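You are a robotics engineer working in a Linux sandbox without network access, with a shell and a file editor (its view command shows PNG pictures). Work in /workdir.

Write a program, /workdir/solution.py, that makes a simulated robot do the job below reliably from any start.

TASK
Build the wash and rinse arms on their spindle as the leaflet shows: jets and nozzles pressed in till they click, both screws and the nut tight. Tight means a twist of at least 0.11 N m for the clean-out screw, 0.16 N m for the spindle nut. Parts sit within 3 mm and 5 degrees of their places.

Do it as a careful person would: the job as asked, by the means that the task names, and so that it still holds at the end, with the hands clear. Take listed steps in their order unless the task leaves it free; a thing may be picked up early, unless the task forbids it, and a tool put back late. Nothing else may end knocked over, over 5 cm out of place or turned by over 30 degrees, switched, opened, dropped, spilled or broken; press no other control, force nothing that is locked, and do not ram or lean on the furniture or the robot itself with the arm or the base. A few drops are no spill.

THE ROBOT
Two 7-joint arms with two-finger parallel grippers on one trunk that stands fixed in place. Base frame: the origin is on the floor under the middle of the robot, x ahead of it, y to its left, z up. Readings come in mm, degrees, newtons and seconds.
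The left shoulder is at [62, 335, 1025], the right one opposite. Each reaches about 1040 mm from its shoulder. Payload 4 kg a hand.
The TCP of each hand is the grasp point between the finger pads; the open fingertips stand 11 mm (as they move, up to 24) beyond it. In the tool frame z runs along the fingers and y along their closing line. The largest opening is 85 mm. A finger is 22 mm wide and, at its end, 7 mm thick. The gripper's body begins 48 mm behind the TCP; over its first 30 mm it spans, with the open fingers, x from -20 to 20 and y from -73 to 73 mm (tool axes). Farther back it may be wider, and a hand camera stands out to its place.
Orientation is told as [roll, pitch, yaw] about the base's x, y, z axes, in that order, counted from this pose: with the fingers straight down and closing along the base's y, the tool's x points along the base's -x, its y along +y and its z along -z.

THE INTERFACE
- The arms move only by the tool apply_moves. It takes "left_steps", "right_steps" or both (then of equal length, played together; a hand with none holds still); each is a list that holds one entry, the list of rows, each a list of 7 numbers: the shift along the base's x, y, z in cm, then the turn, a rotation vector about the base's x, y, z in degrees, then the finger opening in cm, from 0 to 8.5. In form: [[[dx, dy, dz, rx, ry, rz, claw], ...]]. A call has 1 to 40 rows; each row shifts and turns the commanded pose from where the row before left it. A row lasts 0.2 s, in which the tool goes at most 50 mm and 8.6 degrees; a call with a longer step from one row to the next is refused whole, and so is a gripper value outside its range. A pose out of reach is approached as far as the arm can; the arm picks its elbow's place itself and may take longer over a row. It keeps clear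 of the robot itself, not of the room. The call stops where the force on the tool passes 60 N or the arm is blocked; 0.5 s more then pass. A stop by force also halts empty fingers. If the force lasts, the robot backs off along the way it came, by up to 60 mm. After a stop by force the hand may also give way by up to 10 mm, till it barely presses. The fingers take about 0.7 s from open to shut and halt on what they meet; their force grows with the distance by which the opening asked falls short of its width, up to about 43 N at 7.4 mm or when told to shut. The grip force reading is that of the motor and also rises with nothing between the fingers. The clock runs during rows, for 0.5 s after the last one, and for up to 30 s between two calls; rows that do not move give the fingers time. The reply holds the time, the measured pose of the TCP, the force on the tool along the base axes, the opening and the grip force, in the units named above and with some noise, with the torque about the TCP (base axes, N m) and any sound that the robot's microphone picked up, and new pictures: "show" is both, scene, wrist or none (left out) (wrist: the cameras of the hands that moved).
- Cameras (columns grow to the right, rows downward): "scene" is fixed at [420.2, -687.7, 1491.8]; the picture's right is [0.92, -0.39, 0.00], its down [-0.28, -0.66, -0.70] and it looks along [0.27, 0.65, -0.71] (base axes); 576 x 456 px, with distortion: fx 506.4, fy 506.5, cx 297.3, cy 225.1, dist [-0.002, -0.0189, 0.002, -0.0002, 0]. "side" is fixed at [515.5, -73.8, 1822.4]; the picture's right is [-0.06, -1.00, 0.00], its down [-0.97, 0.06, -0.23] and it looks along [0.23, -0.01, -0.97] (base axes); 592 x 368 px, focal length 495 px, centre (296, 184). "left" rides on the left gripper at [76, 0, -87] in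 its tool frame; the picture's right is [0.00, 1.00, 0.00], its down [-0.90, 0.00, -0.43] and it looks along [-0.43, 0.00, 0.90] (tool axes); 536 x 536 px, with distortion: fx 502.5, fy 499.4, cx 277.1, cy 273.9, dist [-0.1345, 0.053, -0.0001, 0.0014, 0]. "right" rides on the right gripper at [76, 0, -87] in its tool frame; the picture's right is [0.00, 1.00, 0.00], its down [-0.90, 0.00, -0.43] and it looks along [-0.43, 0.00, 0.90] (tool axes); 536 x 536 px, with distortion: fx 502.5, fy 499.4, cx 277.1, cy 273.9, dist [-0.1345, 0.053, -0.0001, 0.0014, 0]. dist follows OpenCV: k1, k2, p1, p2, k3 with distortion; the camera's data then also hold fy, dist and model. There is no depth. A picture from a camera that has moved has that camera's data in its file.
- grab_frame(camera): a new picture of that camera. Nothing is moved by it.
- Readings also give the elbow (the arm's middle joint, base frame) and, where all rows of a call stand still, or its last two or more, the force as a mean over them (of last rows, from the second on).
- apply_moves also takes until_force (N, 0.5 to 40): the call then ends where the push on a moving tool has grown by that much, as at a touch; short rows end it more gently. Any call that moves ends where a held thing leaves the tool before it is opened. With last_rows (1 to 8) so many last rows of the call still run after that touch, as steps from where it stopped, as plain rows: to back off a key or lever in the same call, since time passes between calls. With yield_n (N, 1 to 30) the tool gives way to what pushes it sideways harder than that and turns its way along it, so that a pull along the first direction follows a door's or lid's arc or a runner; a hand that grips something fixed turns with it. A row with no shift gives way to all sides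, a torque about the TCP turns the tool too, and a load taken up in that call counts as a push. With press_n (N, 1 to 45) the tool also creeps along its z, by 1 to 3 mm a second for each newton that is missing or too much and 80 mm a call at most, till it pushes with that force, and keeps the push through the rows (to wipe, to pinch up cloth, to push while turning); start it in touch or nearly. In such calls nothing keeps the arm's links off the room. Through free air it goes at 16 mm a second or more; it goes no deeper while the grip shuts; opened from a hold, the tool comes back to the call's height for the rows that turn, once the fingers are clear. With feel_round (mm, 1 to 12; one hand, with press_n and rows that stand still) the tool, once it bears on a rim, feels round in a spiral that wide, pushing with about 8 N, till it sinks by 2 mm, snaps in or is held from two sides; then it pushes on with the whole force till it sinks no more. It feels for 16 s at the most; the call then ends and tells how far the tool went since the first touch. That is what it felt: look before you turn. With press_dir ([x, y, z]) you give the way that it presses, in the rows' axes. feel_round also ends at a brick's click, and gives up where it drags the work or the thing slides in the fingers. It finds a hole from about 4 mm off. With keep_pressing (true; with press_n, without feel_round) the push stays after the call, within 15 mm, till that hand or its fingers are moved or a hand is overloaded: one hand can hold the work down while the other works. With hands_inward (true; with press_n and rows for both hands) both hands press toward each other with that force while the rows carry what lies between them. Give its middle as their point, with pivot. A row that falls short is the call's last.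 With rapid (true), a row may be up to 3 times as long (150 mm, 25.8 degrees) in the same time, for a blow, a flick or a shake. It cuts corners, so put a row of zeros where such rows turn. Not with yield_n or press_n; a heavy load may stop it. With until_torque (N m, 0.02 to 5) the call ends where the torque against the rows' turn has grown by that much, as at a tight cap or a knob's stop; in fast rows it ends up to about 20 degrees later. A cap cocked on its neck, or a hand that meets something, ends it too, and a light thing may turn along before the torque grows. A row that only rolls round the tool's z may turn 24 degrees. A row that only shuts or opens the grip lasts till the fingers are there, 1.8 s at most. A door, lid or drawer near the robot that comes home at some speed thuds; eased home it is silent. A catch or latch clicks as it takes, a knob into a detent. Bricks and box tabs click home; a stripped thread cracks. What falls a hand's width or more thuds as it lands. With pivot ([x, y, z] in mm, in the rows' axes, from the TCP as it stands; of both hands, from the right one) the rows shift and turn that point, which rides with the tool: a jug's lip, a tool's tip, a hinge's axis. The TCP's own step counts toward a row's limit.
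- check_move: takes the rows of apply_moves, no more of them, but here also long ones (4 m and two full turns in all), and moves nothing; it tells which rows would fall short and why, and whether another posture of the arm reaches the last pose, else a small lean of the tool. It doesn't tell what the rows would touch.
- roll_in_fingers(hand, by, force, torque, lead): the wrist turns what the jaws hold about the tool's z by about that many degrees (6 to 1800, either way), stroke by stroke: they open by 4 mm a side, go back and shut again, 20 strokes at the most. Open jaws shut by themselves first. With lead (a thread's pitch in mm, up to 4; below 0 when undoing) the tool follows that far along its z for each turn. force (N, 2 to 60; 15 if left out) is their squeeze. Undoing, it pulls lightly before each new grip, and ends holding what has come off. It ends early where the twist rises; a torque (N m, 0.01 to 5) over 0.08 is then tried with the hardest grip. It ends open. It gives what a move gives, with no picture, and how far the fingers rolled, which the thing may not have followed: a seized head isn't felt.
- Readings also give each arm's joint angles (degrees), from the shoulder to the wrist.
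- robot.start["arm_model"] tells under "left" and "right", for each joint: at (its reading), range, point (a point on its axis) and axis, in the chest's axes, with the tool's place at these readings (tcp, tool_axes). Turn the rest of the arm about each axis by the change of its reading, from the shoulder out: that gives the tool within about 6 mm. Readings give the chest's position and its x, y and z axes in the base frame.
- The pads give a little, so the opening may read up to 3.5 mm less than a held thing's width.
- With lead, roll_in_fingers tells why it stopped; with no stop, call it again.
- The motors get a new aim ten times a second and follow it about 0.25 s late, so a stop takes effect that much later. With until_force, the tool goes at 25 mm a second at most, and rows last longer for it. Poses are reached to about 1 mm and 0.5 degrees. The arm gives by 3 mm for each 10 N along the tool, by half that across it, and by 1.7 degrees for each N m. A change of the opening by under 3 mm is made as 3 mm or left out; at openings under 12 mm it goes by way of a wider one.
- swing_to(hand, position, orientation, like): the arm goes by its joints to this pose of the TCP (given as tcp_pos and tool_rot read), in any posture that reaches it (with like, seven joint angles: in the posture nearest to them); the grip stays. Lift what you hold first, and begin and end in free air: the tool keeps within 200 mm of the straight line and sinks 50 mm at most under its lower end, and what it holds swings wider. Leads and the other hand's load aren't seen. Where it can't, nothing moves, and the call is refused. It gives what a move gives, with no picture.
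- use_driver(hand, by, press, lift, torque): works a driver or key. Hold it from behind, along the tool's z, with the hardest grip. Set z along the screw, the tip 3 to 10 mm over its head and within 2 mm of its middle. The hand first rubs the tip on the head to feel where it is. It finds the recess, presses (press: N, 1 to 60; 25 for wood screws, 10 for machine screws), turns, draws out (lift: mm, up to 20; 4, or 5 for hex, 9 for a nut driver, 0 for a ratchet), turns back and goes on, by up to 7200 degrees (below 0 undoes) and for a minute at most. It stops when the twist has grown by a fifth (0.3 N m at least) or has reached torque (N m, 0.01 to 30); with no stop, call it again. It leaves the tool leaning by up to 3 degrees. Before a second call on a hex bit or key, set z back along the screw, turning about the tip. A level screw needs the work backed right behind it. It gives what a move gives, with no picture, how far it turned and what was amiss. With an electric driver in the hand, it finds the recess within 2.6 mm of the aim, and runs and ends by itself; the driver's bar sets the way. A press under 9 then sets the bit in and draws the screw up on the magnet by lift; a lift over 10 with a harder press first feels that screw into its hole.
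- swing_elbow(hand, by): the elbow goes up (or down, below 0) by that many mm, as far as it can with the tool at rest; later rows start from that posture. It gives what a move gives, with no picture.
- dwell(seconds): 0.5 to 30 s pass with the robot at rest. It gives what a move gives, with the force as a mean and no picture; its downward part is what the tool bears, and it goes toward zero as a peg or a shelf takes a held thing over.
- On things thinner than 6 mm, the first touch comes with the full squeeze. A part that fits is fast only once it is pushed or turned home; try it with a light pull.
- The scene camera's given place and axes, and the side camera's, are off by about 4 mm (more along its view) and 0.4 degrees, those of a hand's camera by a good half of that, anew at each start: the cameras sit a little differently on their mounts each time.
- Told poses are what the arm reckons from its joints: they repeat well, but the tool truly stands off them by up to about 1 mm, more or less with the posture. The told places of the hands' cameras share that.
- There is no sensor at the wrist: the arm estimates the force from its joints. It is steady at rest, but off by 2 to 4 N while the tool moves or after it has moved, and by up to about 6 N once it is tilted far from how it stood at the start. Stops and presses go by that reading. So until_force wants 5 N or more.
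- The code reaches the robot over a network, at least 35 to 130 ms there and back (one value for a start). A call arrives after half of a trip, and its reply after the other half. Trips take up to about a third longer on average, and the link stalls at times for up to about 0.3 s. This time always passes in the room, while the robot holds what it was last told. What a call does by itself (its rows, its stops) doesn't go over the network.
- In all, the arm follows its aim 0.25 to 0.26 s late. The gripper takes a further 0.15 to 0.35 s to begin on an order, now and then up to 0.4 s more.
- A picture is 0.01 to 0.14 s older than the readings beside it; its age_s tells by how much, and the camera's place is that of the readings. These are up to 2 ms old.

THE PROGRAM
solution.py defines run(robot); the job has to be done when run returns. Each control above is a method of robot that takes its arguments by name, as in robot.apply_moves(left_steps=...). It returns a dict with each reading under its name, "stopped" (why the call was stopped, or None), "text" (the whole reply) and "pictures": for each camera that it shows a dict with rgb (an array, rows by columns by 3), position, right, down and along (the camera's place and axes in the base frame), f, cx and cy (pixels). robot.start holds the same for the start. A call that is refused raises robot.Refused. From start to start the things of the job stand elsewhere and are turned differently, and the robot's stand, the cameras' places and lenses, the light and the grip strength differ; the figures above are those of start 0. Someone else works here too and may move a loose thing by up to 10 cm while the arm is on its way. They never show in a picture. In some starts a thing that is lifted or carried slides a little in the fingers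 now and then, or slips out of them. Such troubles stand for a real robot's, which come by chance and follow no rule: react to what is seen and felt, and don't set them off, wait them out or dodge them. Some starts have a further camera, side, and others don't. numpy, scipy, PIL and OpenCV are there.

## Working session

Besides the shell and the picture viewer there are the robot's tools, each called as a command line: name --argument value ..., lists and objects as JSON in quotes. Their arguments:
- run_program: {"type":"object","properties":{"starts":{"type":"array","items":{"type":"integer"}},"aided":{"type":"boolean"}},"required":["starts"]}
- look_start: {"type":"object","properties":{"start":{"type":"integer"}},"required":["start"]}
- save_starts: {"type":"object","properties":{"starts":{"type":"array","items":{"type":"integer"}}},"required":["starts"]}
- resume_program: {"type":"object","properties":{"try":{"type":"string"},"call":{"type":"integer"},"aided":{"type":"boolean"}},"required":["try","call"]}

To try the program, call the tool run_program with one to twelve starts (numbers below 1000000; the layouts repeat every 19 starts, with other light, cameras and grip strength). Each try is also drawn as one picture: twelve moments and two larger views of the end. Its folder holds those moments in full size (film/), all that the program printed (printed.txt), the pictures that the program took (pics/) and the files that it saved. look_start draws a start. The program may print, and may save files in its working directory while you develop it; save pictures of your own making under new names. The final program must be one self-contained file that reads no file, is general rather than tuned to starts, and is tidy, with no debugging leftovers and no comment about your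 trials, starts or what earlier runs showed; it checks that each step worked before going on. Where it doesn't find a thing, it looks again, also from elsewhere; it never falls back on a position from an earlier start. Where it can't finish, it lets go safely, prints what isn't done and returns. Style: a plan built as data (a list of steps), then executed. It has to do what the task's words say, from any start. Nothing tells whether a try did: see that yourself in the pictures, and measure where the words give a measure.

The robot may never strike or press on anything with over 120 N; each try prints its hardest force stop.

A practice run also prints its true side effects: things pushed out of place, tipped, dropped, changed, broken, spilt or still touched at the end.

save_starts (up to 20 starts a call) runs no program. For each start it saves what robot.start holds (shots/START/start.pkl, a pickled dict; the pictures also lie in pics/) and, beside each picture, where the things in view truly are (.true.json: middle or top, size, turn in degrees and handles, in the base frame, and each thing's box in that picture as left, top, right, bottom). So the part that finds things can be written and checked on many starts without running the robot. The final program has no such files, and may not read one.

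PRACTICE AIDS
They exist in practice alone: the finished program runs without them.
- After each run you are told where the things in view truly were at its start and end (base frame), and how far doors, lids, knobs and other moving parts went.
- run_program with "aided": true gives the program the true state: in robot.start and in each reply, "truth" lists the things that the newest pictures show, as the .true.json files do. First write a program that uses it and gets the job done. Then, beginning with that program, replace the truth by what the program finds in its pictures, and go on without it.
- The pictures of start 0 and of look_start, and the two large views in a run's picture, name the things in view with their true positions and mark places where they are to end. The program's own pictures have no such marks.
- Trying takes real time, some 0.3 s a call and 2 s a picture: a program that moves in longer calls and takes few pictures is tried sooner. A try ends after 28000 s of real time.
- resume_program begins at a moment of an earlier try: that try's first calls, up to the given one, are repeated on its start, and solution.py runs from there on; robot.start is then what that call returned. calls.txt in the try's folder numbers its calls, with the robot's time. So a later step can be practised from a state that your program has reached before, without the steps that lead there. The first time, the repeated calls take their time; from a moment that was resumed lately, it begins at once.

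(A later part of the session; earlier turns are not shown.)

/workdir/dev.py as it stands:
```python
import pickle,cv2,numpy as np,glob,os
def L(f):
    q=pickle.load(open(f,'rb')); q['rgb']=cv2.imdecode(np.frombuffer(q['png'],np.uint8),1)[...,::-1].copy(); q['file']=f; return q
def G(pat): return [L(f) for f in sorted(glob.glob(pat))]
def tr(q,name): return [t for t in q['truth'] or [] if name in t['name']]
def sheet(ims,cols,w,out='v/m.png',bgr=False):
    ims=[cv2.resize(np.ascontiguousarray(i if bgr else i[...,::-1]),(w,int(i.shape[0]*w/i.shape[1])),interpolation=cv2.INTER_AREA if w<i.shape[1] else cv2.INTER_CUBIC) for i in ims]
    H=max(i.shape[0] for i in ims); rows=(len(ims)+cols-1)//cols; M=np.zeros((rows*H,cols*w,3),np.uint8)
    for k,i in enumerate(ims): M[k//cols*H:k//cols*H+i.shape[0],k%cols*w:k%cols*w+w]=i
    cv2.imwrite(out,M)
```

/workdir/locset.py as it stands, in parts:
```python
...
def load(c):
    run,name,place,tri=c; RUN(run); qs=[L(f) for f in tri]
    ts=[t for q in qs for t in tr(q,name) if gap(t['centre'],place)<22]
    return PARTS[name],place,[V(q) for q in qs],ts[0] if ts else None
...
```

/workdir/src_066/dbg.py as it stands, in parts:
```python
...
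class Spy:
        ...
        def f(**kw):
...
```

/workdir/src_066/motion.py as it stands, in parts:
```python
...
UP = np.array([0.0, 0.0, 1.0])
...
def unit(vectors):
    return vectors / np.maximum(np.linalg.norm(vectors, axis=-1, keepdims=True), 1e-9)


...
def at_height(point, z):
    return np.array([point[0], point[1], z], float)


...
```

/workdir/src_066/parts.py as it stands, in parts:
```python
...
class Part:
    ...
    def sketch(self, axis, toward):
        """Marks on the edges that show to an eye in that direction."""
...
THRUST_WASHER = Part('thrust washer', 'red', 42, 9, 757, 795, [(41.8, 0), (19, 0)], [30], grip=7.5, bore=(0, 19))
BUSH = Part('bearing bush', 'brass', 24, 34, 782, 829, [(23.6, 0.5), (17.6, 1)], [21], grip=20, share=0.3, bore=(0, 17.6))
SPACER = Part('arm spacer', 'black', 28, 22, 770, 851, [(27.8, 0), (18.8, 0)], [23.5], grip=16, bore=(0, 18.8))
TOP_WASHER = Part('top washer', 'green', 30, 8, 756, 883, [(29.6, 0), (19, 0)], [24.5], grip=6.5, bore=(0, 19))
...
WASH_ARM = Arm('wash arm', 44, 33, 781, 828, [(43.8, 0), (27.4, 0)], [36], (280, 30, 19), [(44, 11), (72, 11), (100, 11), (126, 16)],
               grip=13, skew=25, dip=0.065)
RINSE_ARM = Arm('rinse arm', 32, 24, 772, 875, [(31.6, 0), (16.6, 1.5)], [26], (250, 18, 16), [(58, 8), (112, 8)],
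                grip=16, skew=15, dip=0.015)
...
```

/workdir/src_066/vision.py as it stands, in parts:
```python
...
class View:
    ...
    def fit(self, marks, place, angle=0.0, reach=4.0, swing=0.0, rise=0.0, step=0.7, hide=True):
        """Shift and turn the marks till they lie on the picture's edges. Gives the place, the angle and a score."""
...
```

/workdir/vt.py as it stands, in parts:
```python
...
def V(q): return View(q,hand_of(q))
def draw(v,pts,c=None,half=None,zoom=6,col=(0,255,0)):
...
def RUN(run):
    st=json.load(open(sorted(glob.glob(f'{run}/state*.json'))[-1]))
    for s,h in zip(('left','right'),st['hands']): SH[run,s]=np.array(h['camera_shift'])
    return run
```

run_program --starts '[344,345,346,347,348,349,350,351]' --aided true

```text
start 344: the program ran to its end; ended at 275 s after 205 calls; force stops 0; side effects: none; picture: runs/067_start344/film.png
truly, at the start (base frame, mm): spindle stand middle [712.0, -83.0, 820.0], turned -56.0 degrees; thrust washer middle [653.0, 344.0, 752.0], turned -92.0 degrees; bearing bush middle [651.0, 286.0, 765.0], turned -92.0 degrees; wash arm middle [803.0, 226.0, 764.0], turned -92.0 degrees; arm spacer middle [649.0, 232.0, 759.0], turned -92.0 degrees; rinse arm middle [729.0, 229.0, 760.0], turned -92.0 degrees; top washer middle [647.0, 178.0, 752.0], turned -92.0 degrees; clean-out screw middle [790.0, -420.0, 765.0], turned -90.0 degrees; clean-out screw middle [725.0, -420.0, 765.0], turned -90.0 degrees; wash jet middle [790.0, -265.0, 759.0], turned -90.0 degrees; wash jet middle [790.0, -315.0, 759.0], turned -90.0 degrees; wash jet middle [790.0, -365.0, 759.0], turned -90.0 degrees; wash jet middle [725.0, -265.0, 759.0], turned -90.0 degrees; wash jet middle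 [725.0, -315.0, 759.0], turned -90.0 degrees; wash jet middle [725.0, -365.0, 759.0], turned -90.0 degrees; rinse nozzle middle [660.0, -265.0, 758.0], turned -90.0 degrees
truly, at the end (base frame, mm): spindle stand middle [712.0, -83.0, 820.0], turned -56.0 degrees; thrust washer middle [713.0, -83.0, 790.0], turned -125.0 degrees; bearing bush middle [713.0, -83.0, 812.0], turned -125.0 degrees; wash arm middle [712.0, -82.0, 811.0], turned -57.0 degrees; arm spacer middle [713.0, -83.0, 840.0], turned -124.0 degrees; rinse arm middle [712.0, -83.0, 863.0], turned 24.0 degrees; top washer middle [712.0, -83.0, 879.0], turned -125.0 degrees; clean-out screw middle [790.0, -420.0, 765.0], turned -90.0 degrees; clean-out screw middle [725.0, -420.0, 765.0], turned -90.0 degrees; wash jet middle [790.0, -265.0, 759.0], turned -90.0 degrees; wash jet middle [790.0, -315.0, 759.0], turned -90.0 degrees; wash jet middle [790.0, -365.0, 759.0], turned -90.0 degrees; wash jet middle [725.0, -265.0, 759.0], turned -90.0 degrees; wash jet middle [725.0, -315.0, 759.0], turned -90.0 degrees; wash jet middle [725.0, -365.0, 759.0], turned -90.0 degrees; rinse nozzle middle [660.0, -265.0, 758.0], turned -90.0 degrees
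done

start 345: the program ran to its end; ended at 286 s after 206 calls; force stops 0; side effects: none; picture: runs/067_start345/film.png
truly, at the start (base frame, mm): spindle stand middle [729.0, -85.0, 820.0], turned -83.0 degrees; thrust washer middle [658.0, 345.0, 752.0], turned -90.0 degrees; bearing bush middle [657.0, 287.0, 765.0], turned -90.0 degrees; wash arm middle [811.0, 232.0, 764.0], turned -90.0 degrees; arm spacer middle [657.0, 233.0, 759.0], turned -90.0 degrees; rinse arm middle [737.0, 233.0, 760.0], turned -90.0 degrees; top washer middle [657.0, 179.0, 752.0], turned -90.0 degrees; clean-out screw middle [790.0, -420.0, 765.0], turned -90.0 degrees; clean-out screw middle [725.0, -420.0, 765.0], turned -90.0 degrees; wash jet middle [790.0, -265.0, 759.0], turned -90.0 degrees; wash jet middle [790.0, -315.0, 759.0], turned -90.0 degrees; wash jet middle [790.0, -365.0, 759.0], turned -90.0 degrees; wash jet middle [725.0, -265.0, 759.0], turned -90.0 degrees; wash jet middle [725.0, -315.0, 759.0], turned -90.0 degrees; wash jet middle [725.0, -365.0, 759.0], turned -90.0 degrees; rinse nozzle middle [660.0, -265.0, 758.0], turned -90.0 degrees
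truly, at the end (base frame, mm): spindle stand middle [729.0, -85.0, 820.0], turned -83.0 degrees; thrust washer middle [729.0, -85.0, 790.0], turned -122.0 degrees; bearing bush middle [729.0, -85.0, 812.0], turned -128.0 degrees; wash arm middle [730.0, -85.0, 811.0], turned -57.0 degrees; arm spacer middle [729.0, -85.0, 840.0], turned -130.0 degrees; rinse arm middle [729.0, -85.0, 863.0], turned 24.0 degrees; top washer middle [729.0, -85.0, 879.0], turned -122.0 degrees; clean-out screw middle [790.0, -420.0, 765.0], turned -90.0 degrees; clean-out screw middle [725.0, -420.0, 765.0], turned -90.0 degrees; wash jet middle [790.0, -265.0, 759.0], turned -90.0 degrees; wash jet middle [790.0, -315.0, 759.0], turned -90.0 degrees; wash jet middle [790.0, -365.0, 759.0], turned -90.0 degrees; wash jet middle [725.0, -265.0, 759.0], turned -90.0 degrees; wash jet middle [725.0, -315.0, 759.0], turned -90.0 degrees; wash jet middle [725.0, -365.0, 759.0], turned -90.0 degrees; rinse nozzle middle [660.0, -265.0, 758.0], turned -90.0 degrees
done

start 346: the program ran to its end; ended at 279 s after 202 calls; force stops 0; side effects: none; picture: runs/067_start346/film.png
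truly, at the start (base frame, mm): spindle stand middle [709.0, -49.0, 820.0], turned -106.0 degrees; thrust washer middle [635.0, 357.0, 752.0], turned -79.0 degrees; bearing bush middle [646.0, 300.0, 765.0], turned -79.0 degrees; wash arm middle [807.0, 276.0, 764.0], turned -79.0 degrees; arm spacer middle [656.0, 247.0, 759.0], turned -79.0 degrees; rinse arm middle [735.0, 262.0, 760.0], turned -79.0 degrees; top washer middle [666.0, 194.0, 752.0], turned -79.0 degrees; clean-out screw middle [790.0, -420.0, 765.0], turned -90.0 degrees; clean-out screw middle [725.0, -420.0, 765.0], turned -90.0 degrees; wash jet middle [790.0, -265.0, 759.0], turned -90.0 degrees; wash jet middle [790.0, -315.0, 759.0], turned -90.0 degrees; wash jet middle [790.0, -365.0, 759.0], turned -90.0 degrees; wash jet middle [725.0, -265.0, 759.0], turned -90.0 degrees; wash jet middle [725.0, -315.0, 759.0], turned -90.0 degrees; wash jet middle [725.0, -365.0, 759.0], turned -90.0 degrees; rinse nozzle middle [660.0, -265.0, 758.0], turned -90.0 degrees
truly, at the end (base frame, mm): spindle stand middle [709.0, -49.0, 820.0], turned -106.0 degrees; thrust washer middle [709.0, -49.0, 790.0], turned -109.0 degrees; bearing bush middle [709.0, -49.0, 812.0], turned -109.0 degrees; wash arm middle [710.0, -49.0, 811.0], turned -55.0 degrees; arm spacer middle [709.0, -48.0, 840.0], turned -108.0 degrees; rinse arm middle [709.0, -49.0, 863.0], turned 27.0 degrees; top washer middle [709.0, -49.0, 879.0], turned -109.0 degrees; clean-out screw middle [790.0, -420.0, 765.0], turned -90.0 degrees; clean-out screw middle [725.0, -420.0, 765.0], turned -90.0 degrees; wash jet middle [790.0, -265.0, 759.0], turned -90.0 degrees; wash jet middle [790.0, -315.0, 759.0], turned -90.0 degrees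; wash jet middle [790.0, -365.0, 759.0], turned -90.0 degrees; wash jet middle [725.0, -265.0, 759.0], turned -90.0 degrees; wash jet middle [725.0, -315.0, 759.0], turned -90.0 degrees; wash jet middle [725.0, -365.0, 759.0], turned -90.0 degrees; rinse nozzle middle [660.0, -265.0, 758.0], turned -90.0 degrees
done

start 347: the program ran to its end; ended at 278 s after 209 calls; force stops 0; side effects: none; picture: runs/067_start347/film.png
truly, at the start (base frame, mm): spindle stand middle [727.0, -63.0, 820.0], turned -77.0 degrees; thrust washer middle [676.0, 336.0, 752.0], turned -96.0 degrees; bearing bush middle [670.0, 279.0, 765.0], turned -96.0 degrees; wash arm middle [818.0, 209.0, 764.0], turned -96.0 degrees; arm spacer middle [665.0, 225.0, 759.0], turned -96.0 degrees; rinse arm middle [745.0, 217.0, 760.0], turned -96.0 degrees; top washer middle [659.0, 171.0, 752.0], turned -96.0 degrees; clean-out screw middle [790.0, -420.0, 765.0], turned -90.0 degrees; clean-out screw middle [725.0, -420.0, 765.0], turned -90.0 degrees; wash jet middle [790.0, -265.0, 759.0], turned -90.0 degrees; wash jet middle [790.0, -315.0, 759.0], turned -90.0 degrees; wash jet middle [790.0, -365.0, 759.0], turned -90.0 degrees; wash jet middle [725.0, -265.0, 759.0], turned -90.0 degrees; wash jet middle [725.0, -315.0, 759.0], turned -90.0 degrees; wash jet middle [725.0, -365.0, 759.0], turned -90.0 degrees; rinse nozzle middle [660.0, -265.0, 758.0], turned -90.0 degrees
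truly, at the end (base frame, mm): spindle stand middle [727.0, -63.0, 820.0], turned -77.0 degrees; thrust washer middle [728.0, -63.0, 790.0], turned -128.0 degrees; bearing bush middle [728.0, -63.0, 812.0], turned -127.0 degrees; wash arm middle [728.0, -63.0, 811.0], turned -55.0 degrees; arm spacer middle [728.0, -63.0, 840.0], turned -126.0 degrees; rinse arm middle [727.0, -64.0, 863.0], turned 25.0 degrees; top washer middle [728.0, -63.0, 879.0], turned -127.0 degrees; clean-out screw middle [790.0, -420.0, 765.0], turned -90.0 degrees; clean-out screw middle [725.0, -420.0, 765.0], turned -90.0 degrees; wash jet middle [790.0, -265.0, 759.0], turned -90.0 degrees; wash jet middle [790.0, -315.0, 759.0], turned -90.0 degrees; wash jet middle [790.0, -365.0, 759.0], turned -90.0 degrees; wash jet middle [725.0, -265.0, 759.0], turned -90.0 degrees; wash jet middle [725.0, -315.0, 759.0], turned -90.0 degrees; wash jet middle [725.0, -365.0, 759.0], turned -90.0 degrees; rinse nozzle middle [660.0, -265.0, 758.0], turned -90.0 degrees
done

start 348: the program ran to its end; ended at 286 s after 203 calls; force stops 0; side effects: none; picture: runs/067_start348/film.png
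truly, at the start (base frame, mm): spindle stand middle [707.0, -62.0, 820.0], turned -64.0 degrees; thrust washer middle [651.0, 373.0, 752.0], turned -83.0 degrees; bearing bush middle [658.0, 315.0, 765.0], turned -83.0 degrees; wash arm middle [818.0, 281.0, 764.0], turned -83.0 degrees; arm spacer middle [665.0, 262.0, 759.0], turned -83.0 degrees; rinse arm middle [744.0, 271.0, 760.0], turned -83.0 degrees; top washer middle [671.0, 208.0, 752.0], turned -83.0 degrees; clean-out screw middle [790.0, -420.0, 765.0], turned -90.0 degrees; clean-out screw middle [725.0, -420.0, 765.0], turned -90.0 degrees; wash jet middle [790.0, -265.0, 759.0], turned -90.0 degrees; wash jet middle [790.0, -315.0, 759.0], turned -90.0 degrees; wash jet middle [790.0, -365.0, 759.0], turned -90.0 degrees; wash jet middle [725.0, -265.0, 759.0], turned -90.0 degrees; wash jet middle [725.0, -315.0, 759.0], turned -90.0 degrees; wash jet middle [725.0, -365.0, 759.0], turned -90.0 degrees; rinse nozzle middle [660.0, -265.0, 758.0], turned -90.0 degrees
truly, at the end (base frame, mm): spindle stand middle [707.0, -62.0, 820.0], turned -64.0 degrees; thrust washer middle [707.0, -62.0, 790.0], turned -109.0 degrees; bearing bush middle [707.0, -62.0, 812.0], turned -111.0 degrees; wash arm middle [708.0, -62.0, 811.0], turned -57.0 degrees; arm spacer middle [707.0, -62.0, 840.0], turned -109.0 degrees; rinse arm middle [707.0, -62.0, 863.0], turned 26.0 degrees; top washer middle [707.0, -62.0, 879.0], turned -115.0 degrees; clean-out screw middle [790.0, -420.0, 765.0], turned -90.0 degrees; clean-out screw middle [725.0, -420.0, 765.0], turned -90.0 degrees; wash jet middle [790.0, -265.0, 759.0], turned -90.0 degrees; wash jet middle [790.0, -315.0, 759.0], turned -90.0 degrees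; wash jet middle [790.0, -365.0, 759.0], turned -90.0 degrees; wash jet middle [725.0, -265.0, 759.0], turned -90.0 degrees; wash jet middle [725.0, -315.0, 759.0], turned -90.0 degrees; wash jet middle [725.0, -365.0, 759.0], turned -90.0 degrees; rinse nozzle middle [660.0, -265.0, 758.0], turned -90.0 degrees
done

start 349: the program ran to its end; ended at 268 s after 203 calls; force stops 0; side effects: none; picture: runs/067_start349/film.png
truly, at the start (base frame, mm): spindle stand middle [724.0, -69.0, 820.0], turned -81.0 degrees; thrust washer middle [651.0, 385.0, 752.0], turned -102.0 degrees; bearing bush middle [639.0, 329.0, 765.0], turned -102.0 degrees; wash arm middle [778.0, 243.0, 764.0], turned -102.0 degrees; arm spacer middle [627.0, 276.0, 759.0], turned -102.0 degrees; rinse arm middle [705.0, 259.0, 760.0], turned -102.0 degrees; top washer middle [615.0, 223.0, 752.0], turned -102.0 degrees; clean-out screw middle [790.0, -420.0, 765.0], turned -90.0 degrees; clean-out screw middle [725.0, -420.0, 765.0], turned -90.0 degrees; wash jet middle [790.0, -265.0, 759.0], turned -90.0 degrees; wash jet middle [790.0, -315.0, 759.0], turned -90.0 degrees; wash jet middle [790.0, -365.0, 759.0], turned -90.0 degrees; wash jet middle [725.0, -265.0, 759.0], turned -90.0 degrees; wash jet middle [725.0, -315.0, 759.0], turned -90.0 degrees; wash jet middle [725.0, -365.0, 759.0], turned -90.0 degrees; rinse nozzle middle [660.0, -265.0, 758.0], turned -90.0 degrees
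truly, at the end (base frame, mm): spindle stand middle [724.0, -69.0, 820.0], turned -81.0 degrees; thrust washer middle [724.0, -70.0, 790.0], turned -134.0 degrees; bearing bush middle [724.0, -69.0, 812.0], turned -133.0 degrees; wash arm middle [724.0, -69.0, 811.0], turned 174.0 degrees; arm spacer middle [725.0, -69.0, 840.0], turned -133.0 degrees; rinse arm middle [724.0, -70.0, 863.0], turned -156.0 degrees; top washer middle [725.0, -69.0, 879.0], turned -134.0 degrees; clean-out screw middle [790.0, -420.0, 765.0], turned -90.0 degrees; clean-out screw middle [725.0, -420.0, 765.0], turned -90.0 degrees; wash jet middle [790.0, -265.0, 759.0], turned -90.0 degrees; wash jet middle [790.0, -315.0, 759.0], turned -90.0 degrees; wash jet middle [790.0, -365.0, 759.0], turned -90.0 degrees; wash jet middle [725.0, -265.0, 759.0], turned -90.0 degrees; wash jet middle [725.0, -315.0, 759.0], turned -90.0 degrees; wash jet middle [725.0, -365.0, 759.0], turned -90.0 degrees; rinse nozzle middle [660.0, -265.0, 758.0], turned -90.0 degrees
done

start 350: the program ran to its end; ended at 226 s after 167 calls; force stops 0; side effects: none; picture: runs/067_start350/film.png
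truly, at the start (base frame, mm): spindle stand middle [735.0, -54.0, 820.0], turned -77.0 degrees; thrust washer middle [643.0, 348.0, 752.0], turned -94.0 degrees; bearing bush middle [639.0, 290.0, 765.0], turned -94.0 degrees; wash arm middle [788.0, 225.0, 764.0], turned -94.0 degrees; arm spacer middle [635.0, 236.0, 759.0], turned -94.0 degrees; rinse arm middle [714.0, 230.0, 760.0], turned -94.0 degrees; top washer middle [631.0, 183.0, 752.0], turned -94.0 degrees; clean-out screw middle [790.0, -420.0, 765.0], turned -90.0 degrees; clean-out screw middle [725.0, -420.0, 765.0], turned -90.0 degrees; wash jet middle [790.0, -265.0, 759.0], turned -90.0 degrees; wash jet middle [790.0, -315.0, 759.0], turned -90.0 degrees; wash jet middle [790.0, -365.0, 759.0], turned -90.0 degrees; wash jet middle [725.0, -265.0, 759.0], turned -90.0 degrees; wash jet middle [725.0, -315.0, 759.0], turned -90.0 degrees; wash jet middle [725.0, -365.0, 759.0], turned -90.0 degrees; rinse nozzle middle [660.0, -265.0, 758.0], turned -90.0 degrees
truly, at the end (base frame, mm): spindle stand middle [735.0, -54.0, 820.0], turned -77.0 degrees; thrust washer middle [735.0, -54.0, 790.0], turned -124.0 degrees; bearing bush middle [735.0, -54.0, 812.0], turned -124.0 degrees; wash arm middle [736.0, -54.0, 811.0], turned -55.0 degrees; arm spacer middle [735.0, -55.0, 840.0], turned -125.0 degrees; rinse arm middle [714.0, 230.0, 760.0], turned -94.0 degrees; top washer middle [631.0, 183.0, 752.0], turned -94.0 degrees; clean-out screw middle [790.0, -420.0, 765.0], turned -90.0 degrees; clean-out screw middle [725.0, -420.0, 765.0], turned -90.0 degrees; wash jet middle [790.0, -265.0, 759.0], turned -90.0 degrees; wash jet middle [790.0, -315.0, 759.0], turned -90.0 degrees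; wash jet middle [790.0, -365.0, 759.0], turned -90.0 degrees; wash jet middle [725.0, -265.0, 759.0], turned -90.0 degrees; wash jet middle [725.0, -315.0, 759.0], turned -90.0 degrees; wash jet middle [725.0, -365.0, 759.0], turned -90.0 degrees; rinse nozzle middle [660.0, -265.0, 758.0], turned -90.0 degrees
stopped at 10 slide the rinse arm down the spindle the left hand did not get through (out of reach)

start 351: the program ran to its end; ended at 274 s after 208 calls; force stops 0; side effects: none; picture: runs/067_start351/film.png
truly, at the start (base frame, mm): spindle stand middle [769.0, -76.0, 820.0], turned -104.0 degrees; thrust washer middle [597.0, 336.0, 752.0], turned -73.0 degrees; bearing bush middle [614.0, 281.0, 765.0], turned -73.0 degrees; wash arm middle [778.0, 274.0, 764.0], turned -73.0 degrees; arm spacer middle [630.0, 229.0, 759.0], turned -73.0 degrees; rinse arm middle [707.0, 253.0, 760.0], turned -73.0 degrees; top washer middle [646.0, 177.0, 752.0], turned -73.0 degrees; clean-out screw middle [790.0, -420.0, 765.0], turned -90.0 degrees; clean-out screw middle [725.0, -420.0, 765.0], turned -90.0 degrees; wash jet middle [790.0, -265.0, 759.0], turned -90.0 degrees; wash jet middle [790.0, -315.0, 759.0], turned -90.0 degrees; wash jet middle [790.0, -365.0, 759.0], turned -90.0 degrees; wash jet middle [725.0, -265.0, 759.0], turned -90.0 degrees; wash jet middle [725.0, -315.0, 759.0], turned -90.0 degrees; wash jet middle [725.0, -365.0, 759.0], turned -90.0 degrees; rinse nozzle middle [660.0, -265.0, 758.0], turned -90.0 degrees
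truly, at the end (base frame, mm): spindle stand middle [769.0, -76.0, 820.0], turned -104.0 degrees; thrust washer middle [769.0, -76.0, 790.0], turned -104.0 degrees; bearing bush middle [769.0, -76.0, 812.0], turned -104.0 degrees; wash arm middle [768.0, -76.0, 811.0], turned -55.0 degrees; arm spacer middle [769.0, -76.0, 840.0], turned -104.0 degrees; rinse arm middle [768.0, -76.0, 863.0], turned 23.0 degrees; top washer middle [769.0, -76.0, 879.0], turned -104.0 degrees; clean-out screw middle [790.0, -420.0, 765.0], turned -90.0 degrees; clean-out screw middle [725.0, -420.0, 765.0], turned -90.0 degrees; wash jet middle [790.0, -265.0, 759.0], turned -90.0 degrees; wash jet middle [790.0, -315.0, 759.0], turned -90.0 degrees; wash jet middle [790.0, -365.0, 759.0], turned -90.0 degrees; wash jet middle [725.0, -265.0, 759.0], turned -90.0 degrees; wash jet middle [725.0, -315.0, 759.0], turned -90.0 degrees; wash jet middle [725.0, -365.0, 759.0], turned -90.0 degrees; rinse nozzle middle [660.0, -265.0, 758.0], turned -90.0 degrees
done
```

```bash
cd /workdir && grep -n "=== \|TROUBLE\|STOP" runs/067_start350/log.txt | tail -12; awk '/=== 10/{f=1} f' runs/067_start350/log.txt | cut -c1-230 | head -40
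```

```text
103:=== 6 slide the wash arm down the spindle call 77
142:=== 7 see the wash arm on its seat call 109
152:=== 8 slide the arm spacer down the spindle call 112
183:=== 9 see the arm spacer on its seat call 137
190:=== 10 slide the rinse arm down the spindle call 140
197:TROUBLE the left hand did not get through (out of reach)
202:TROUBLE the left hand did not get through (out of reach)
207:TROUBLE the left hand did not get through (out of reach)
212:TROUBLE the left hand did not get through (out of reach)
217:TROUBLE the left hand did not get through (out of reach)
222:TROUBLE the left hand did not get through (out of reach)
223:STOPPED the left hand did not get through (out of reach)
=== 10 slide the rinse arm down the spindle call 140
 141 l 3  [633.9, 4.2, 991.6] [-0.1, 60.1, 149.9] F[-0.1, -1.0, 0.9] Tz0.1 w85.1 t190.3/223  
 142 l 1  [633.9, 3.9, 991.1] [0.0, 60.0, 149.9] F[0.0, -1.4, 1.2] Tz0.09 w85.1 t191.1/224  
 144 l 7  [589.9, 244.2, 1050.5] [0.2, 35.0, 179.7] F[-0.2, -1.1, 0.4] Tz-0.03 w85.1 t194.6/227  
 145 l 1  [590.0, 244.6, 1050.2] [0.2, 34.9, 179.7] F[0.0, 0.2, 0.7] Tz-0.12 w85.1 t195.4/228  
find rinse arm [([716.8, 230.8], 86, 0.57)]
 147 l 15  [667.0, 240.1, 1012.4] [0.4, 35.2, 132.2] F[-0.3, 1.1, 1.0] Tz-0.13 w42.5 t198.8/232 left hand out of reach, approached as far as the arm can: row 7 (row 7: joint 7 at its end (1 is at the shoulder); short 
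TROUBLE the left hand did not get through (out of reach)
 148 l 7  [589.3, 244.6, 1051.2] [-0.3, 35.1, 179.7] F[0.9, -0.6, 1.4] Tz-0.36 w85.1 t200.8/234  
 149 l 1  [589.4, 244.6, 1051.0] [-0.2, 35.0, 179.6] F[0.9, -0.6, 1.3] Tz-0.36 w85.1 t201.6/234  
find rinse arm [([716.7, 230.1], 86, 0.57)]
 151 l 15  [666.7, 237.9, 1013.6] [-0.1, 35.0, 131.8] F[0.2, 0.5, 0.0] Tz-0.11 w42.5 t204.2/237 left hand out of reach, approached as far as the arm can: row 7 (row 7: joint 7 at its end (1 is at the shoulder); short 
TROUBLE the left hand did not get through (out of reach)
 152 l 7  [588.8, 245.9, 1050.7] [-0.4, 35.1, -180.0] F[-0.7, 0.0, -0.3] Tz-0.17 w85.1 t206.3/239  
 153 l 1  [588.9, 245.8, 1050.5] [-0.3, 35.0, 180.0] F[-0.8, 0.0, -0.3] Tz-0.16 w85.1 t207.1/239  
find rinse arm [([716.4, 230.5], 86, 0.57)]
 155 l 15  [665.5, 239.6, 1013.8] [0.0, 34.9, 131.7] F[0.7, 0.2, 1.2] Tz0.1 w42.0 t209.7/242 left hand out of reach, approached as far as the arm can: row 7 (row 7: joint 7 at its end (1 is at the shoulder); short 
TROUBLE the left hand did not get through (out of reach)
 156 l 7  [589.4, 244.7, 1050.2] [-0.2, 35.0, -179.6] F[0.1, 0.4, -1.1] Tz-0.22 w85.1 t211.7/244  
 157 l 1  [589.6, 244.8, 1050.0] [-0.2, 35.0, -179.7] F[0.1, 0.3, -1.1] Tz-0.22 w85.1 t212.7/245  
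find rinse arm [([716.5, 230.1], 86, 0.57)]
 159 l 15  [666.3, 238.1, 1013.5] [0.2, 34.9, 132.1] F[0.5, -0.7, -0.1] Tz0.02 w41.6 t215.4/248 left hand out of reach, approached as far as the arm can: row 7 (row 7: joint 7 at its end (1 is at the shoulder); short 
TROUBLE the left hand did not get through (out of reach)
 160 l 7  [590.5, 246.3, 1050.5] [0.0, 35.1, -179.7] F[0.2, 0.1, 0.9] Tz-0.29 w84.7 t217.4/250  
 161 l 1  [590.1, 246.2, 1050.7] [-0.1, 35.1, -179.9] F[-0.1, 0.8, 0.7] Tz-0.39 w84.7 t218.2/250  
find rinse arm [([716.6, 230.1], 86, 0.57)]
 163 l 15  [666.6, 239.1, 1012.7] [0.1, 35.0, 132.1] F[0.4, -0.7, 0.5] Tz-0.04 w41.6 t220.9/253 left hand out of reach, approached as far as the arm can: row 7 (row 7: joint 7 at its end (1 is at the shoulder); short 
TROUBLE the left hand did not get through (out of reach)
 164 l 7  [589.2, 245.8, 1051.2] [-0.1, 35.3, 179.8] F[0.0, 0.4, 0.2] Tz-0.3 w84.7 t222.9/255  
 165 l 1  [589.3, 245.8, 1050.9] [-0.1, 35.2, 179.7] F[-0.1, 0.4, 0.3] Tz-0.29 w84.7 t223.7/256  
find rinse arm [([716.6, 230.1], 86, 0.57)]
 167 l 15  [665.9, 238.8, 1012.9] [-0.2, 34.8, 131.7] F[-1.5, 0.8, 1.0] Tz0.09 w42.0 t226.4/259 left hand out of reach, approached as far as the arm can: row 7 (row 7: joint 7 at its end (1 is at the shoulder); short 
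TROUBLE the left hand did not get through (out of reach)
STOPPED the left hand did not get through (out of reach)
```

```bash
cd /workdir && cat > seat3.py <<'EOF'
from vt import *
num=lambda f:int(os.path.basename(f)[1:].split('_')[0])
order=[THRUST_WASHER,BUSH,WASH_ARM,SPACER,RINSE_ARM,TOP_WASHER]
R={p.name:([],[]) for p in order}
for run in sorted(glob.glob('runs/067_*')):
    RUN(run); st=json.load(open(sorted(glob.glob(f'{run}/state*.json'))[-1])); sp=np.array(st['spindle'])
    A=[V(L(f)) for f in sorted(glob.glob(run+'/p*_after.pkl'),key=num)]
    B=[V(L(f)) for f in sorted(glob.glob(run+'/p*_before.pkl'),key=num)]
    for p,v,b in zip(order,A,B):
        for k,w in enumerate((v,b)):
            seat=at_height(sp,p.seated); pl,_,s=w.fit(p.rims,seat,reach=2)
            mid=seat-UP*p.middle
            s2=w.fit(p.sketch(-UP,unit(w.eye-mid)),mid,reach=2)[2]
            R[p.name][k].append((s,s2))
for n,(a,b) in R.items():
    a,b=np.array(a),np.array(b); f=lambda x:np.sort(x).round(2).tolist()
    print(n,'\n  there',f(a[:,0]),f(a[:,1]),'\n  not  ',f(b[:,0]),f(b[:,1]))
sheet([draw(v,at_height(sp,p.seated)+p.rims[:,:3],half=70) for p,v in list(zip(order,A))+list(zip(order,B))],6,260)
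EOF
python seat3.py
```

```text
thrust washer 
  there [0.43, 0.44, 0.44, 0.47, 0.48, 0.49, 0.49, 0.49] [0.51, 0.51, 0.52, 0.55, 0.56, 0.57, 0.57, 0.57] 
  not   [0.21, 0.21, 0.22, 0.22, 0.22, 0.22, 0.22, 0.22] [0.15, 0.15, 0.16, 0.2, 0.22, 0.22, 0.22, 0.23]
bearing bush 
  there [0.41, 0.42, 0.43, 0.43, 0.45, 0.46, 0.47, 0.48] [0.46, 0.47, 0.47, 0.47, 0.5, 0.51, 0.51, 0.52] 
  not   [0.18, 0.18, 0.18, 0.19, 0.19, 0.2, 0.2, 0.2] [0.19, 0.19, 0.2, 0.2, 0.21, 0.21, 0.21, 0.21]
wash arm 
  there [0.48, 0.49, 0.49, 0.52, 0.55, 0.55, 0.56, 0.57] [0.39, 0.4, 0.4, 0.42, 0.45, 0.45, 0.46, 0.48] 
  not   [0.17, 0.18, 0.18, 0.18, 0.2, 0.2, 0.2, 0.21] [0.2, 0.22, 0.23, 0.23, 0.24, 0.24, 0.25, 0.26]
arm spacer 
  there [0.38, 0.38, 0.38, 0.41, 0.44, 0.44, 0.45, 0.46] [0.48, 0.5, 0.5, 0.5, 0.53, 0.57, 0.57, 0.57] 
  not   [0.21, 0.22, 0.22, 0.23, 0.25, 0.25, 0.25, 0.27] [0.25, 0.26, 0.26, 0.27, 0.29, 0.29, 0.29, 0.29]
rinse arm 
  there [0.41, 0.43, 0.43, 0.43, 0.44, 0.45, 0.46] [0.38, 0.39, 0.39, 0.41, 0.42, 0.45, 0.45] 
  not   [0.2, 0.21, 0.22, 0.23, 0.24, 0.24, 0.25] [0.19, 0.2, 0.2, 0.21, 0.21, 0.22, 0.22]
top washer 
  there [0.49, 0.51, 0.53, 0.53, 0.54, 0.54, 0.57] [0.49, 0.5, 0.53, 0.56, 0.56, 0.56, 0.57] 
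  not   [0.24, 0.24, 0.24, 0.25, 0.25, 0.26, 0.26] [0.26, 0.27, 0.28, 0.28, 0.28, 0.29, 0.3]
```

View /workdir/v/m.png

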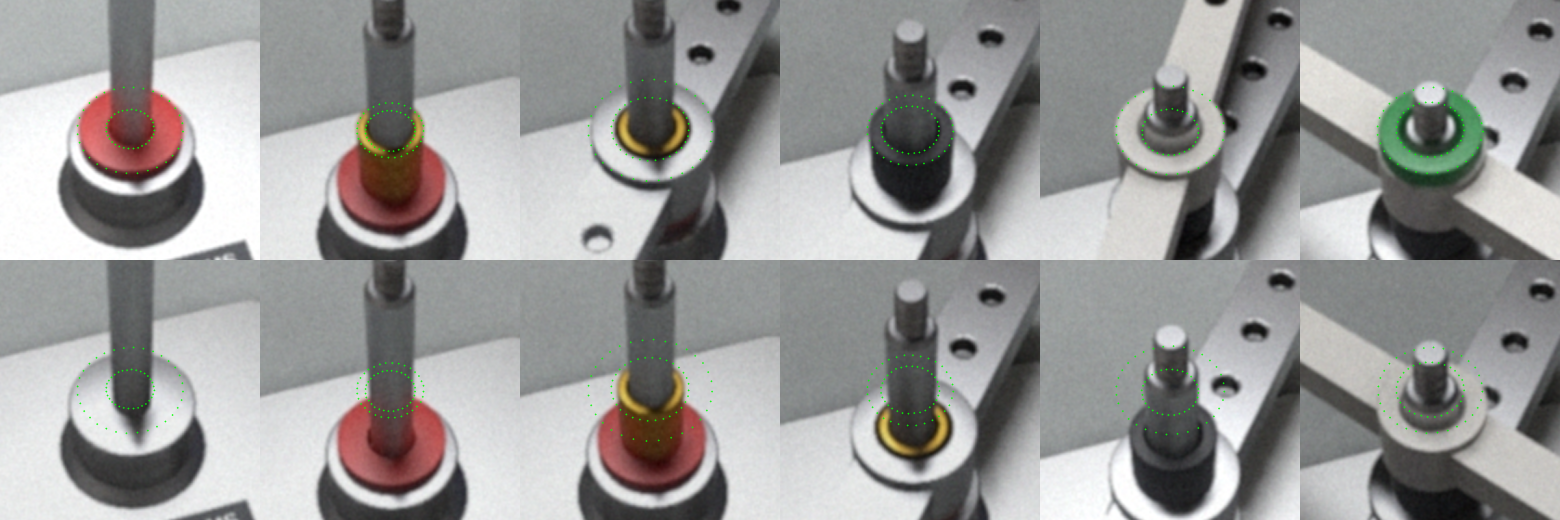

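```bash
cd /workdir; grep -n "joint" runs/067_start350/calls.txt | head -3; python - <<'EOF'
from vt import *
num=lambda f:int(os.path.basename(f)[1:].split('_')[0])
for run in ('runs/067_start350','runs/067_start349'):
    print(run)
    for f in sorted(glob.glob(run+'/p*_l_*.pkl'),key=num):
        q=L(f); print(' ',os.path.basename(f), q['state']['left_joint angles'])
EOF
```

```text
runs/067_start350
  p011_l_calib.pkl [19.7, 14.9, 9.2, 103.2, 8.8, 28.0, -18.1]
  p014_l_calib.pkl [22.0, 10.7, 10.0, 104.8, 11.1, 30.9, -20.3]
  p021_l_before.pkl [38.9, 23.6, 12.9, 124.2, 10.7, -28.0, -12.3]
  p024_l_survey.pkl [28.9, 10.7, 18.4, 105.2, 6.8, 30.4, -16.9]
  p027_l_near.pkl [-7.5, 38.5, -6.5, 114.4, -14.0, -7.8, 18.3]
  p033_l_held.pkl [-7.4, 38.8, -6.5, 115.0, -13.5, -8.6, 17.7]
  p036_l_tip.pkl [31.4, 46.2, 4.4, 67.1, -6.5, 31.7, 4.6]
  p039_l_tip.pkl [31.7, 46.3, 4.5, 67.0, -6.3, 31.8, 4.6]
  p046_l_after.pkl [23.8, 23.9, -6.8, 123.7, -3.5, -27.3, 5.4]
  p049_l_placed.pkl [32.8, 33.9, 6.1, 75.8, -7.5, 35.5, 6.1]
  p052_l_before.pkl [21.6, 26.1, -9.9, 119.2, -6.4, -24.9, 9.4]
  p055_l_survey.pkl [46.4, 11.8, 40.0, 105.9, -4.4, 30.1, -6.3]
  p058_l_near.pkl [4.4, 37.8, -1.4, 115.3, -26.0, -8.7, 21.6]
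  p064_l_held.pkl [5.4, 36.2, -0.2, 115.6, -26.0, -7.2, 21.2]
  p067_l_tip.pkl [38.0, 45.8, 17.5, 66.9, -22.5, 34.6, 15.3]
  p074_l_after.pkl [14.5, 27.5, -19.7, 119.4, -14.1, -27.0, 19.3]
  p077_l_placed.pkl [36.8, 34.7, 13.5, 74.9, -15.3, 36.5, 11.8]
  p080_l_before.pkl [17.0, 26.8, -16.1, 119.5, -10.7, -26.2, 15.1]
  p083_l_survey.pkl [55.2, 13.7, 51.8, 105.8, -12.5, 31.1, 1.2]
  p086_l_near.pkl [-6.9, 65.0, -3.7, 49.1, -35.2, 60.9, 91.1]
  p092_l_held.pkl [-7.1, 63.5, -4.2, 49.6, -34.4, 61.5, 90.1]
  p095_l_tip.pkl [41.5, 46.8, 25.7, 65.6, -32.1, 38.0, 21.0]
  p109_l_after.pkl [8.5, 28.7, -27.6, 119.2, -19.4, -27.5, 27.4]
  p112_l_placed.pkl [42.1, 35.4, 22.4, 75.1, -23.4, 37.8, 16.7]
  p115_l_before.pkl [10.2, 29.8, -25.5, 116.3, -19.1, -25.7, 26.9]
  p118_l_survey.pkl [60.3, 15.1, 58.8, 106.1, -17.5, 31.6, 5.7]
  p121_l_near.pkl [13.8, 38.1, 1.2, 114.5, -43.3, -9.4, 32.0]
  p127_l_held.pkl [16.3, 37.7, 4.0, 115.0, -40.6, -8.8, 28.1]
  p130_l_tip.pkl [44.0, 48.0, 30.3, 67.3, -38.2, 37.2, 24.8]
  p137_l_after.pkl [0.8, 33.5, -40.1, 115.9, -32.2, -29.7, 44.3]
  p140_l_placed.pkl [49.5, 38.2, 37.5, 74.5, -38.9, 42.2, 26.7]
  p143_l_before.pkl [-1.3, 36.7, -44.2, 112.9, -36.1, -30.5, 51.0]
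  p146_l_survey.pkl [-26.5, 17.0, -50.5, 103.4, -139.6, -37.6, 135.0]
  p150_l_survey.pkl [-30.4, 66.9, -118.1, 103.3, -84.9, -102.5, 106.4]
  p154_l_survey.pkl [-37.4, 53.2, -104.2, 103.3, -95.6, -82.5, 106.9]
  p158_l_survey.pkl [-32.3, 63.7, -114.5, 103.3, -87.4, -97.7, 105.6]
  p162_l_survey.pkl [-32.6, 63.8, -114.7, 103.3, -87.4, -97.6, 106.0]
  p166_l_survey.pkl [-30.0, 68.1, -119.4, 103.6, -83.9, -104.0, 106.4]
runs/067_start349
  p011_l_calib.pkl [18.0, 15.2, 7.0, 102.5, 10.3, 28.9, -19.6]
  p014_l_calib.pkl [19.3, 10.7, 7.2, 104.8, 11.5, 30.8, -20.6]
  p021_l_before.pkl [48.0, 24.0, 23.1, 125.1, 17.9, -29.3, -21.6]
  p024_l_survey.pkl [18.7, 10.5, 6.4, 105.0, 11.8, 30.5, -20.8]
  p027_l_near.pkl [-13.9, 39.5, -8.8, 112.5, -6.7, -6.5, 15.5]
  p033_l_held.pkl [-14.5, 39.7, -9.4, 112.8, -5.7, -6.8, 15.3]
  p036_l_tip.pkl [28.5, 46.1, -4.3, 67.6, 5.0, 31.2, -2.5]
  p043_l_after.pkl [31.8, 23.3, 2.2, 124.4, 4.4, -27.6, -4.1]
  p046_l_placed.pkl [26.6, 34.0, -7.4, 76.0, 7.5, 35.4, -4.8]
  p049_l_before.pkl [34.8, 25.3, 5.7, 120.3, 6.3, -25.5, -6.8]
  p052_l_survey.pkl [36.0, 11.0, 27.2, 105.3, 2.0, 30.4, -12.2]
  p055_l_near.pkl [-3.9, 37.9, -5.6, 115.8, -20.0, -9.2, 21.4]
  p061_l_held.pkl [-3.2, 36.3, -4.6, 115.8, -20.0, -7.5, 20.9]
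  p064_l_tip.pkl [34.3, 44.9, 7.2, 67.2, -9.9, 33.0, 7.1]
  p072_l_after.pkl [20.9, 26.2, -12.7, 120.1, -8.5, -26.3, 12.1]
  p075_l_placed.pkl [34.6, 34.2, 6.9, 75.3, -8.1, 35.6, 6.4]
  p078_l_before.pkl [22.0, 25.9, -11.0, 120.1, -6.8, -25.9, 10.0]
  p081_l_survey.pkl [50.6, 12.6, 45.6, 106.0, -8.3, 30.3, -2.8]
  p084_l_near.pkl [40.7, 70.1, 55.3, 57.1, -21.7, 54.0, -61.4]
  p090_l_held.pkl [40.5, 68.7, 55.1, 56.3, -20.8, 55.5, -61.4]
  p093_l_tip.pkl [39.4, 45.4, 17.9, 66.7, -23.0, 35.4, 15.5]
  p103_l_after.pkl [15.3, 27.1, -19.8, 119.8, -12.8, -26.5, 18.5]
  p106_l_placed.pkl [39.0, 34.5, 14.6, 75.5, -15.6, 36.3, 11.5]
  p109_l_before.pkl [19.4, 27.8, -15.1, 117.1, -11.8, -24.7, 16.3]
  p112_l_survey.pkl [54.8, 13.3, 50.9, 106.1, -11.2, 30.6, -0.1]
  p115_l_near.pkl [6.1, 37.2, -2.7, 117.4, -33.8, -11.2, 27.6]
  p121_l_held.pkl [6.2, 36.8, -2.4, 117.7, -33.2, -11.1, 26.9]
  p124_l_tip.pkl [41.0, 46.5, 21.2, 67.7, -28.1, 34.9, 19.3]
  p131_l_after.pkl [12.6, 29.3, -24.2, 116.8, -18.8, -26.0, 25.7]
  p134_l_placed.pkl [40.8, 35.3, 18.7, 74.5, -20.8, 37.9, 15.4]
  p137_l_before.pkl [15.8, 30.1, -20.1, 114.1, -16.6, -24.2, 22.9]
  p140_l_survey.pkl [58.1, 14.5, 55.6, 106.0, -14.7, 31.3, 3.0]
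  p143_l_near.pkl [49.5, 70.2, 65.4, 70.6, -30.2, 55.0, -63.5]
  p149_l_held.pkl [49.6, 70.0, 65.8, 69.8, -29.9, 56.2, -63.5]
  p152_l_tip.pkl [43.1, 46.9, 25.7, 67.2, -32.2, 36.6, 21.4]
  p161_l_after.pkl [10.3, 31.7, -28.3, 113.7, -24.3, -25.7, 33.0]
  p164_l_placed.pkl [45.9, 36.8, 27.6, 73.8, -28.4, 39.6, 19.9]
  p176_l_before.pkl [19.2, 30.0, -15.5, 113.0, -12.6, -23.0, 17.4]
  p179_l_survey.pkl [50.6, 12.7, 45.6, 105.7, -8.1, 30.7, -3.0]
  p182_l_near.pkl [22.8, 37.1, 10.1, 117.4, -23.6, -8.2, 7.6]
  p188_l_held.pkl [22.5, 37.4, 9.4, 118.1, -23.1, -9.7, 7.0]
  p191_l_tip.pkl [40.3, 46.6, 19.4, 67.7, -25.6, 34.1, 17.5]
  p200_l_after.pkl [15.6, 30.8, -21.1, 113.0, -19.2, -24.1, 25.5]
  p203_l_placed.pkl [40.5, 36.0, 17.7, 73.3, -18.9, 37.9, 13.7]
```

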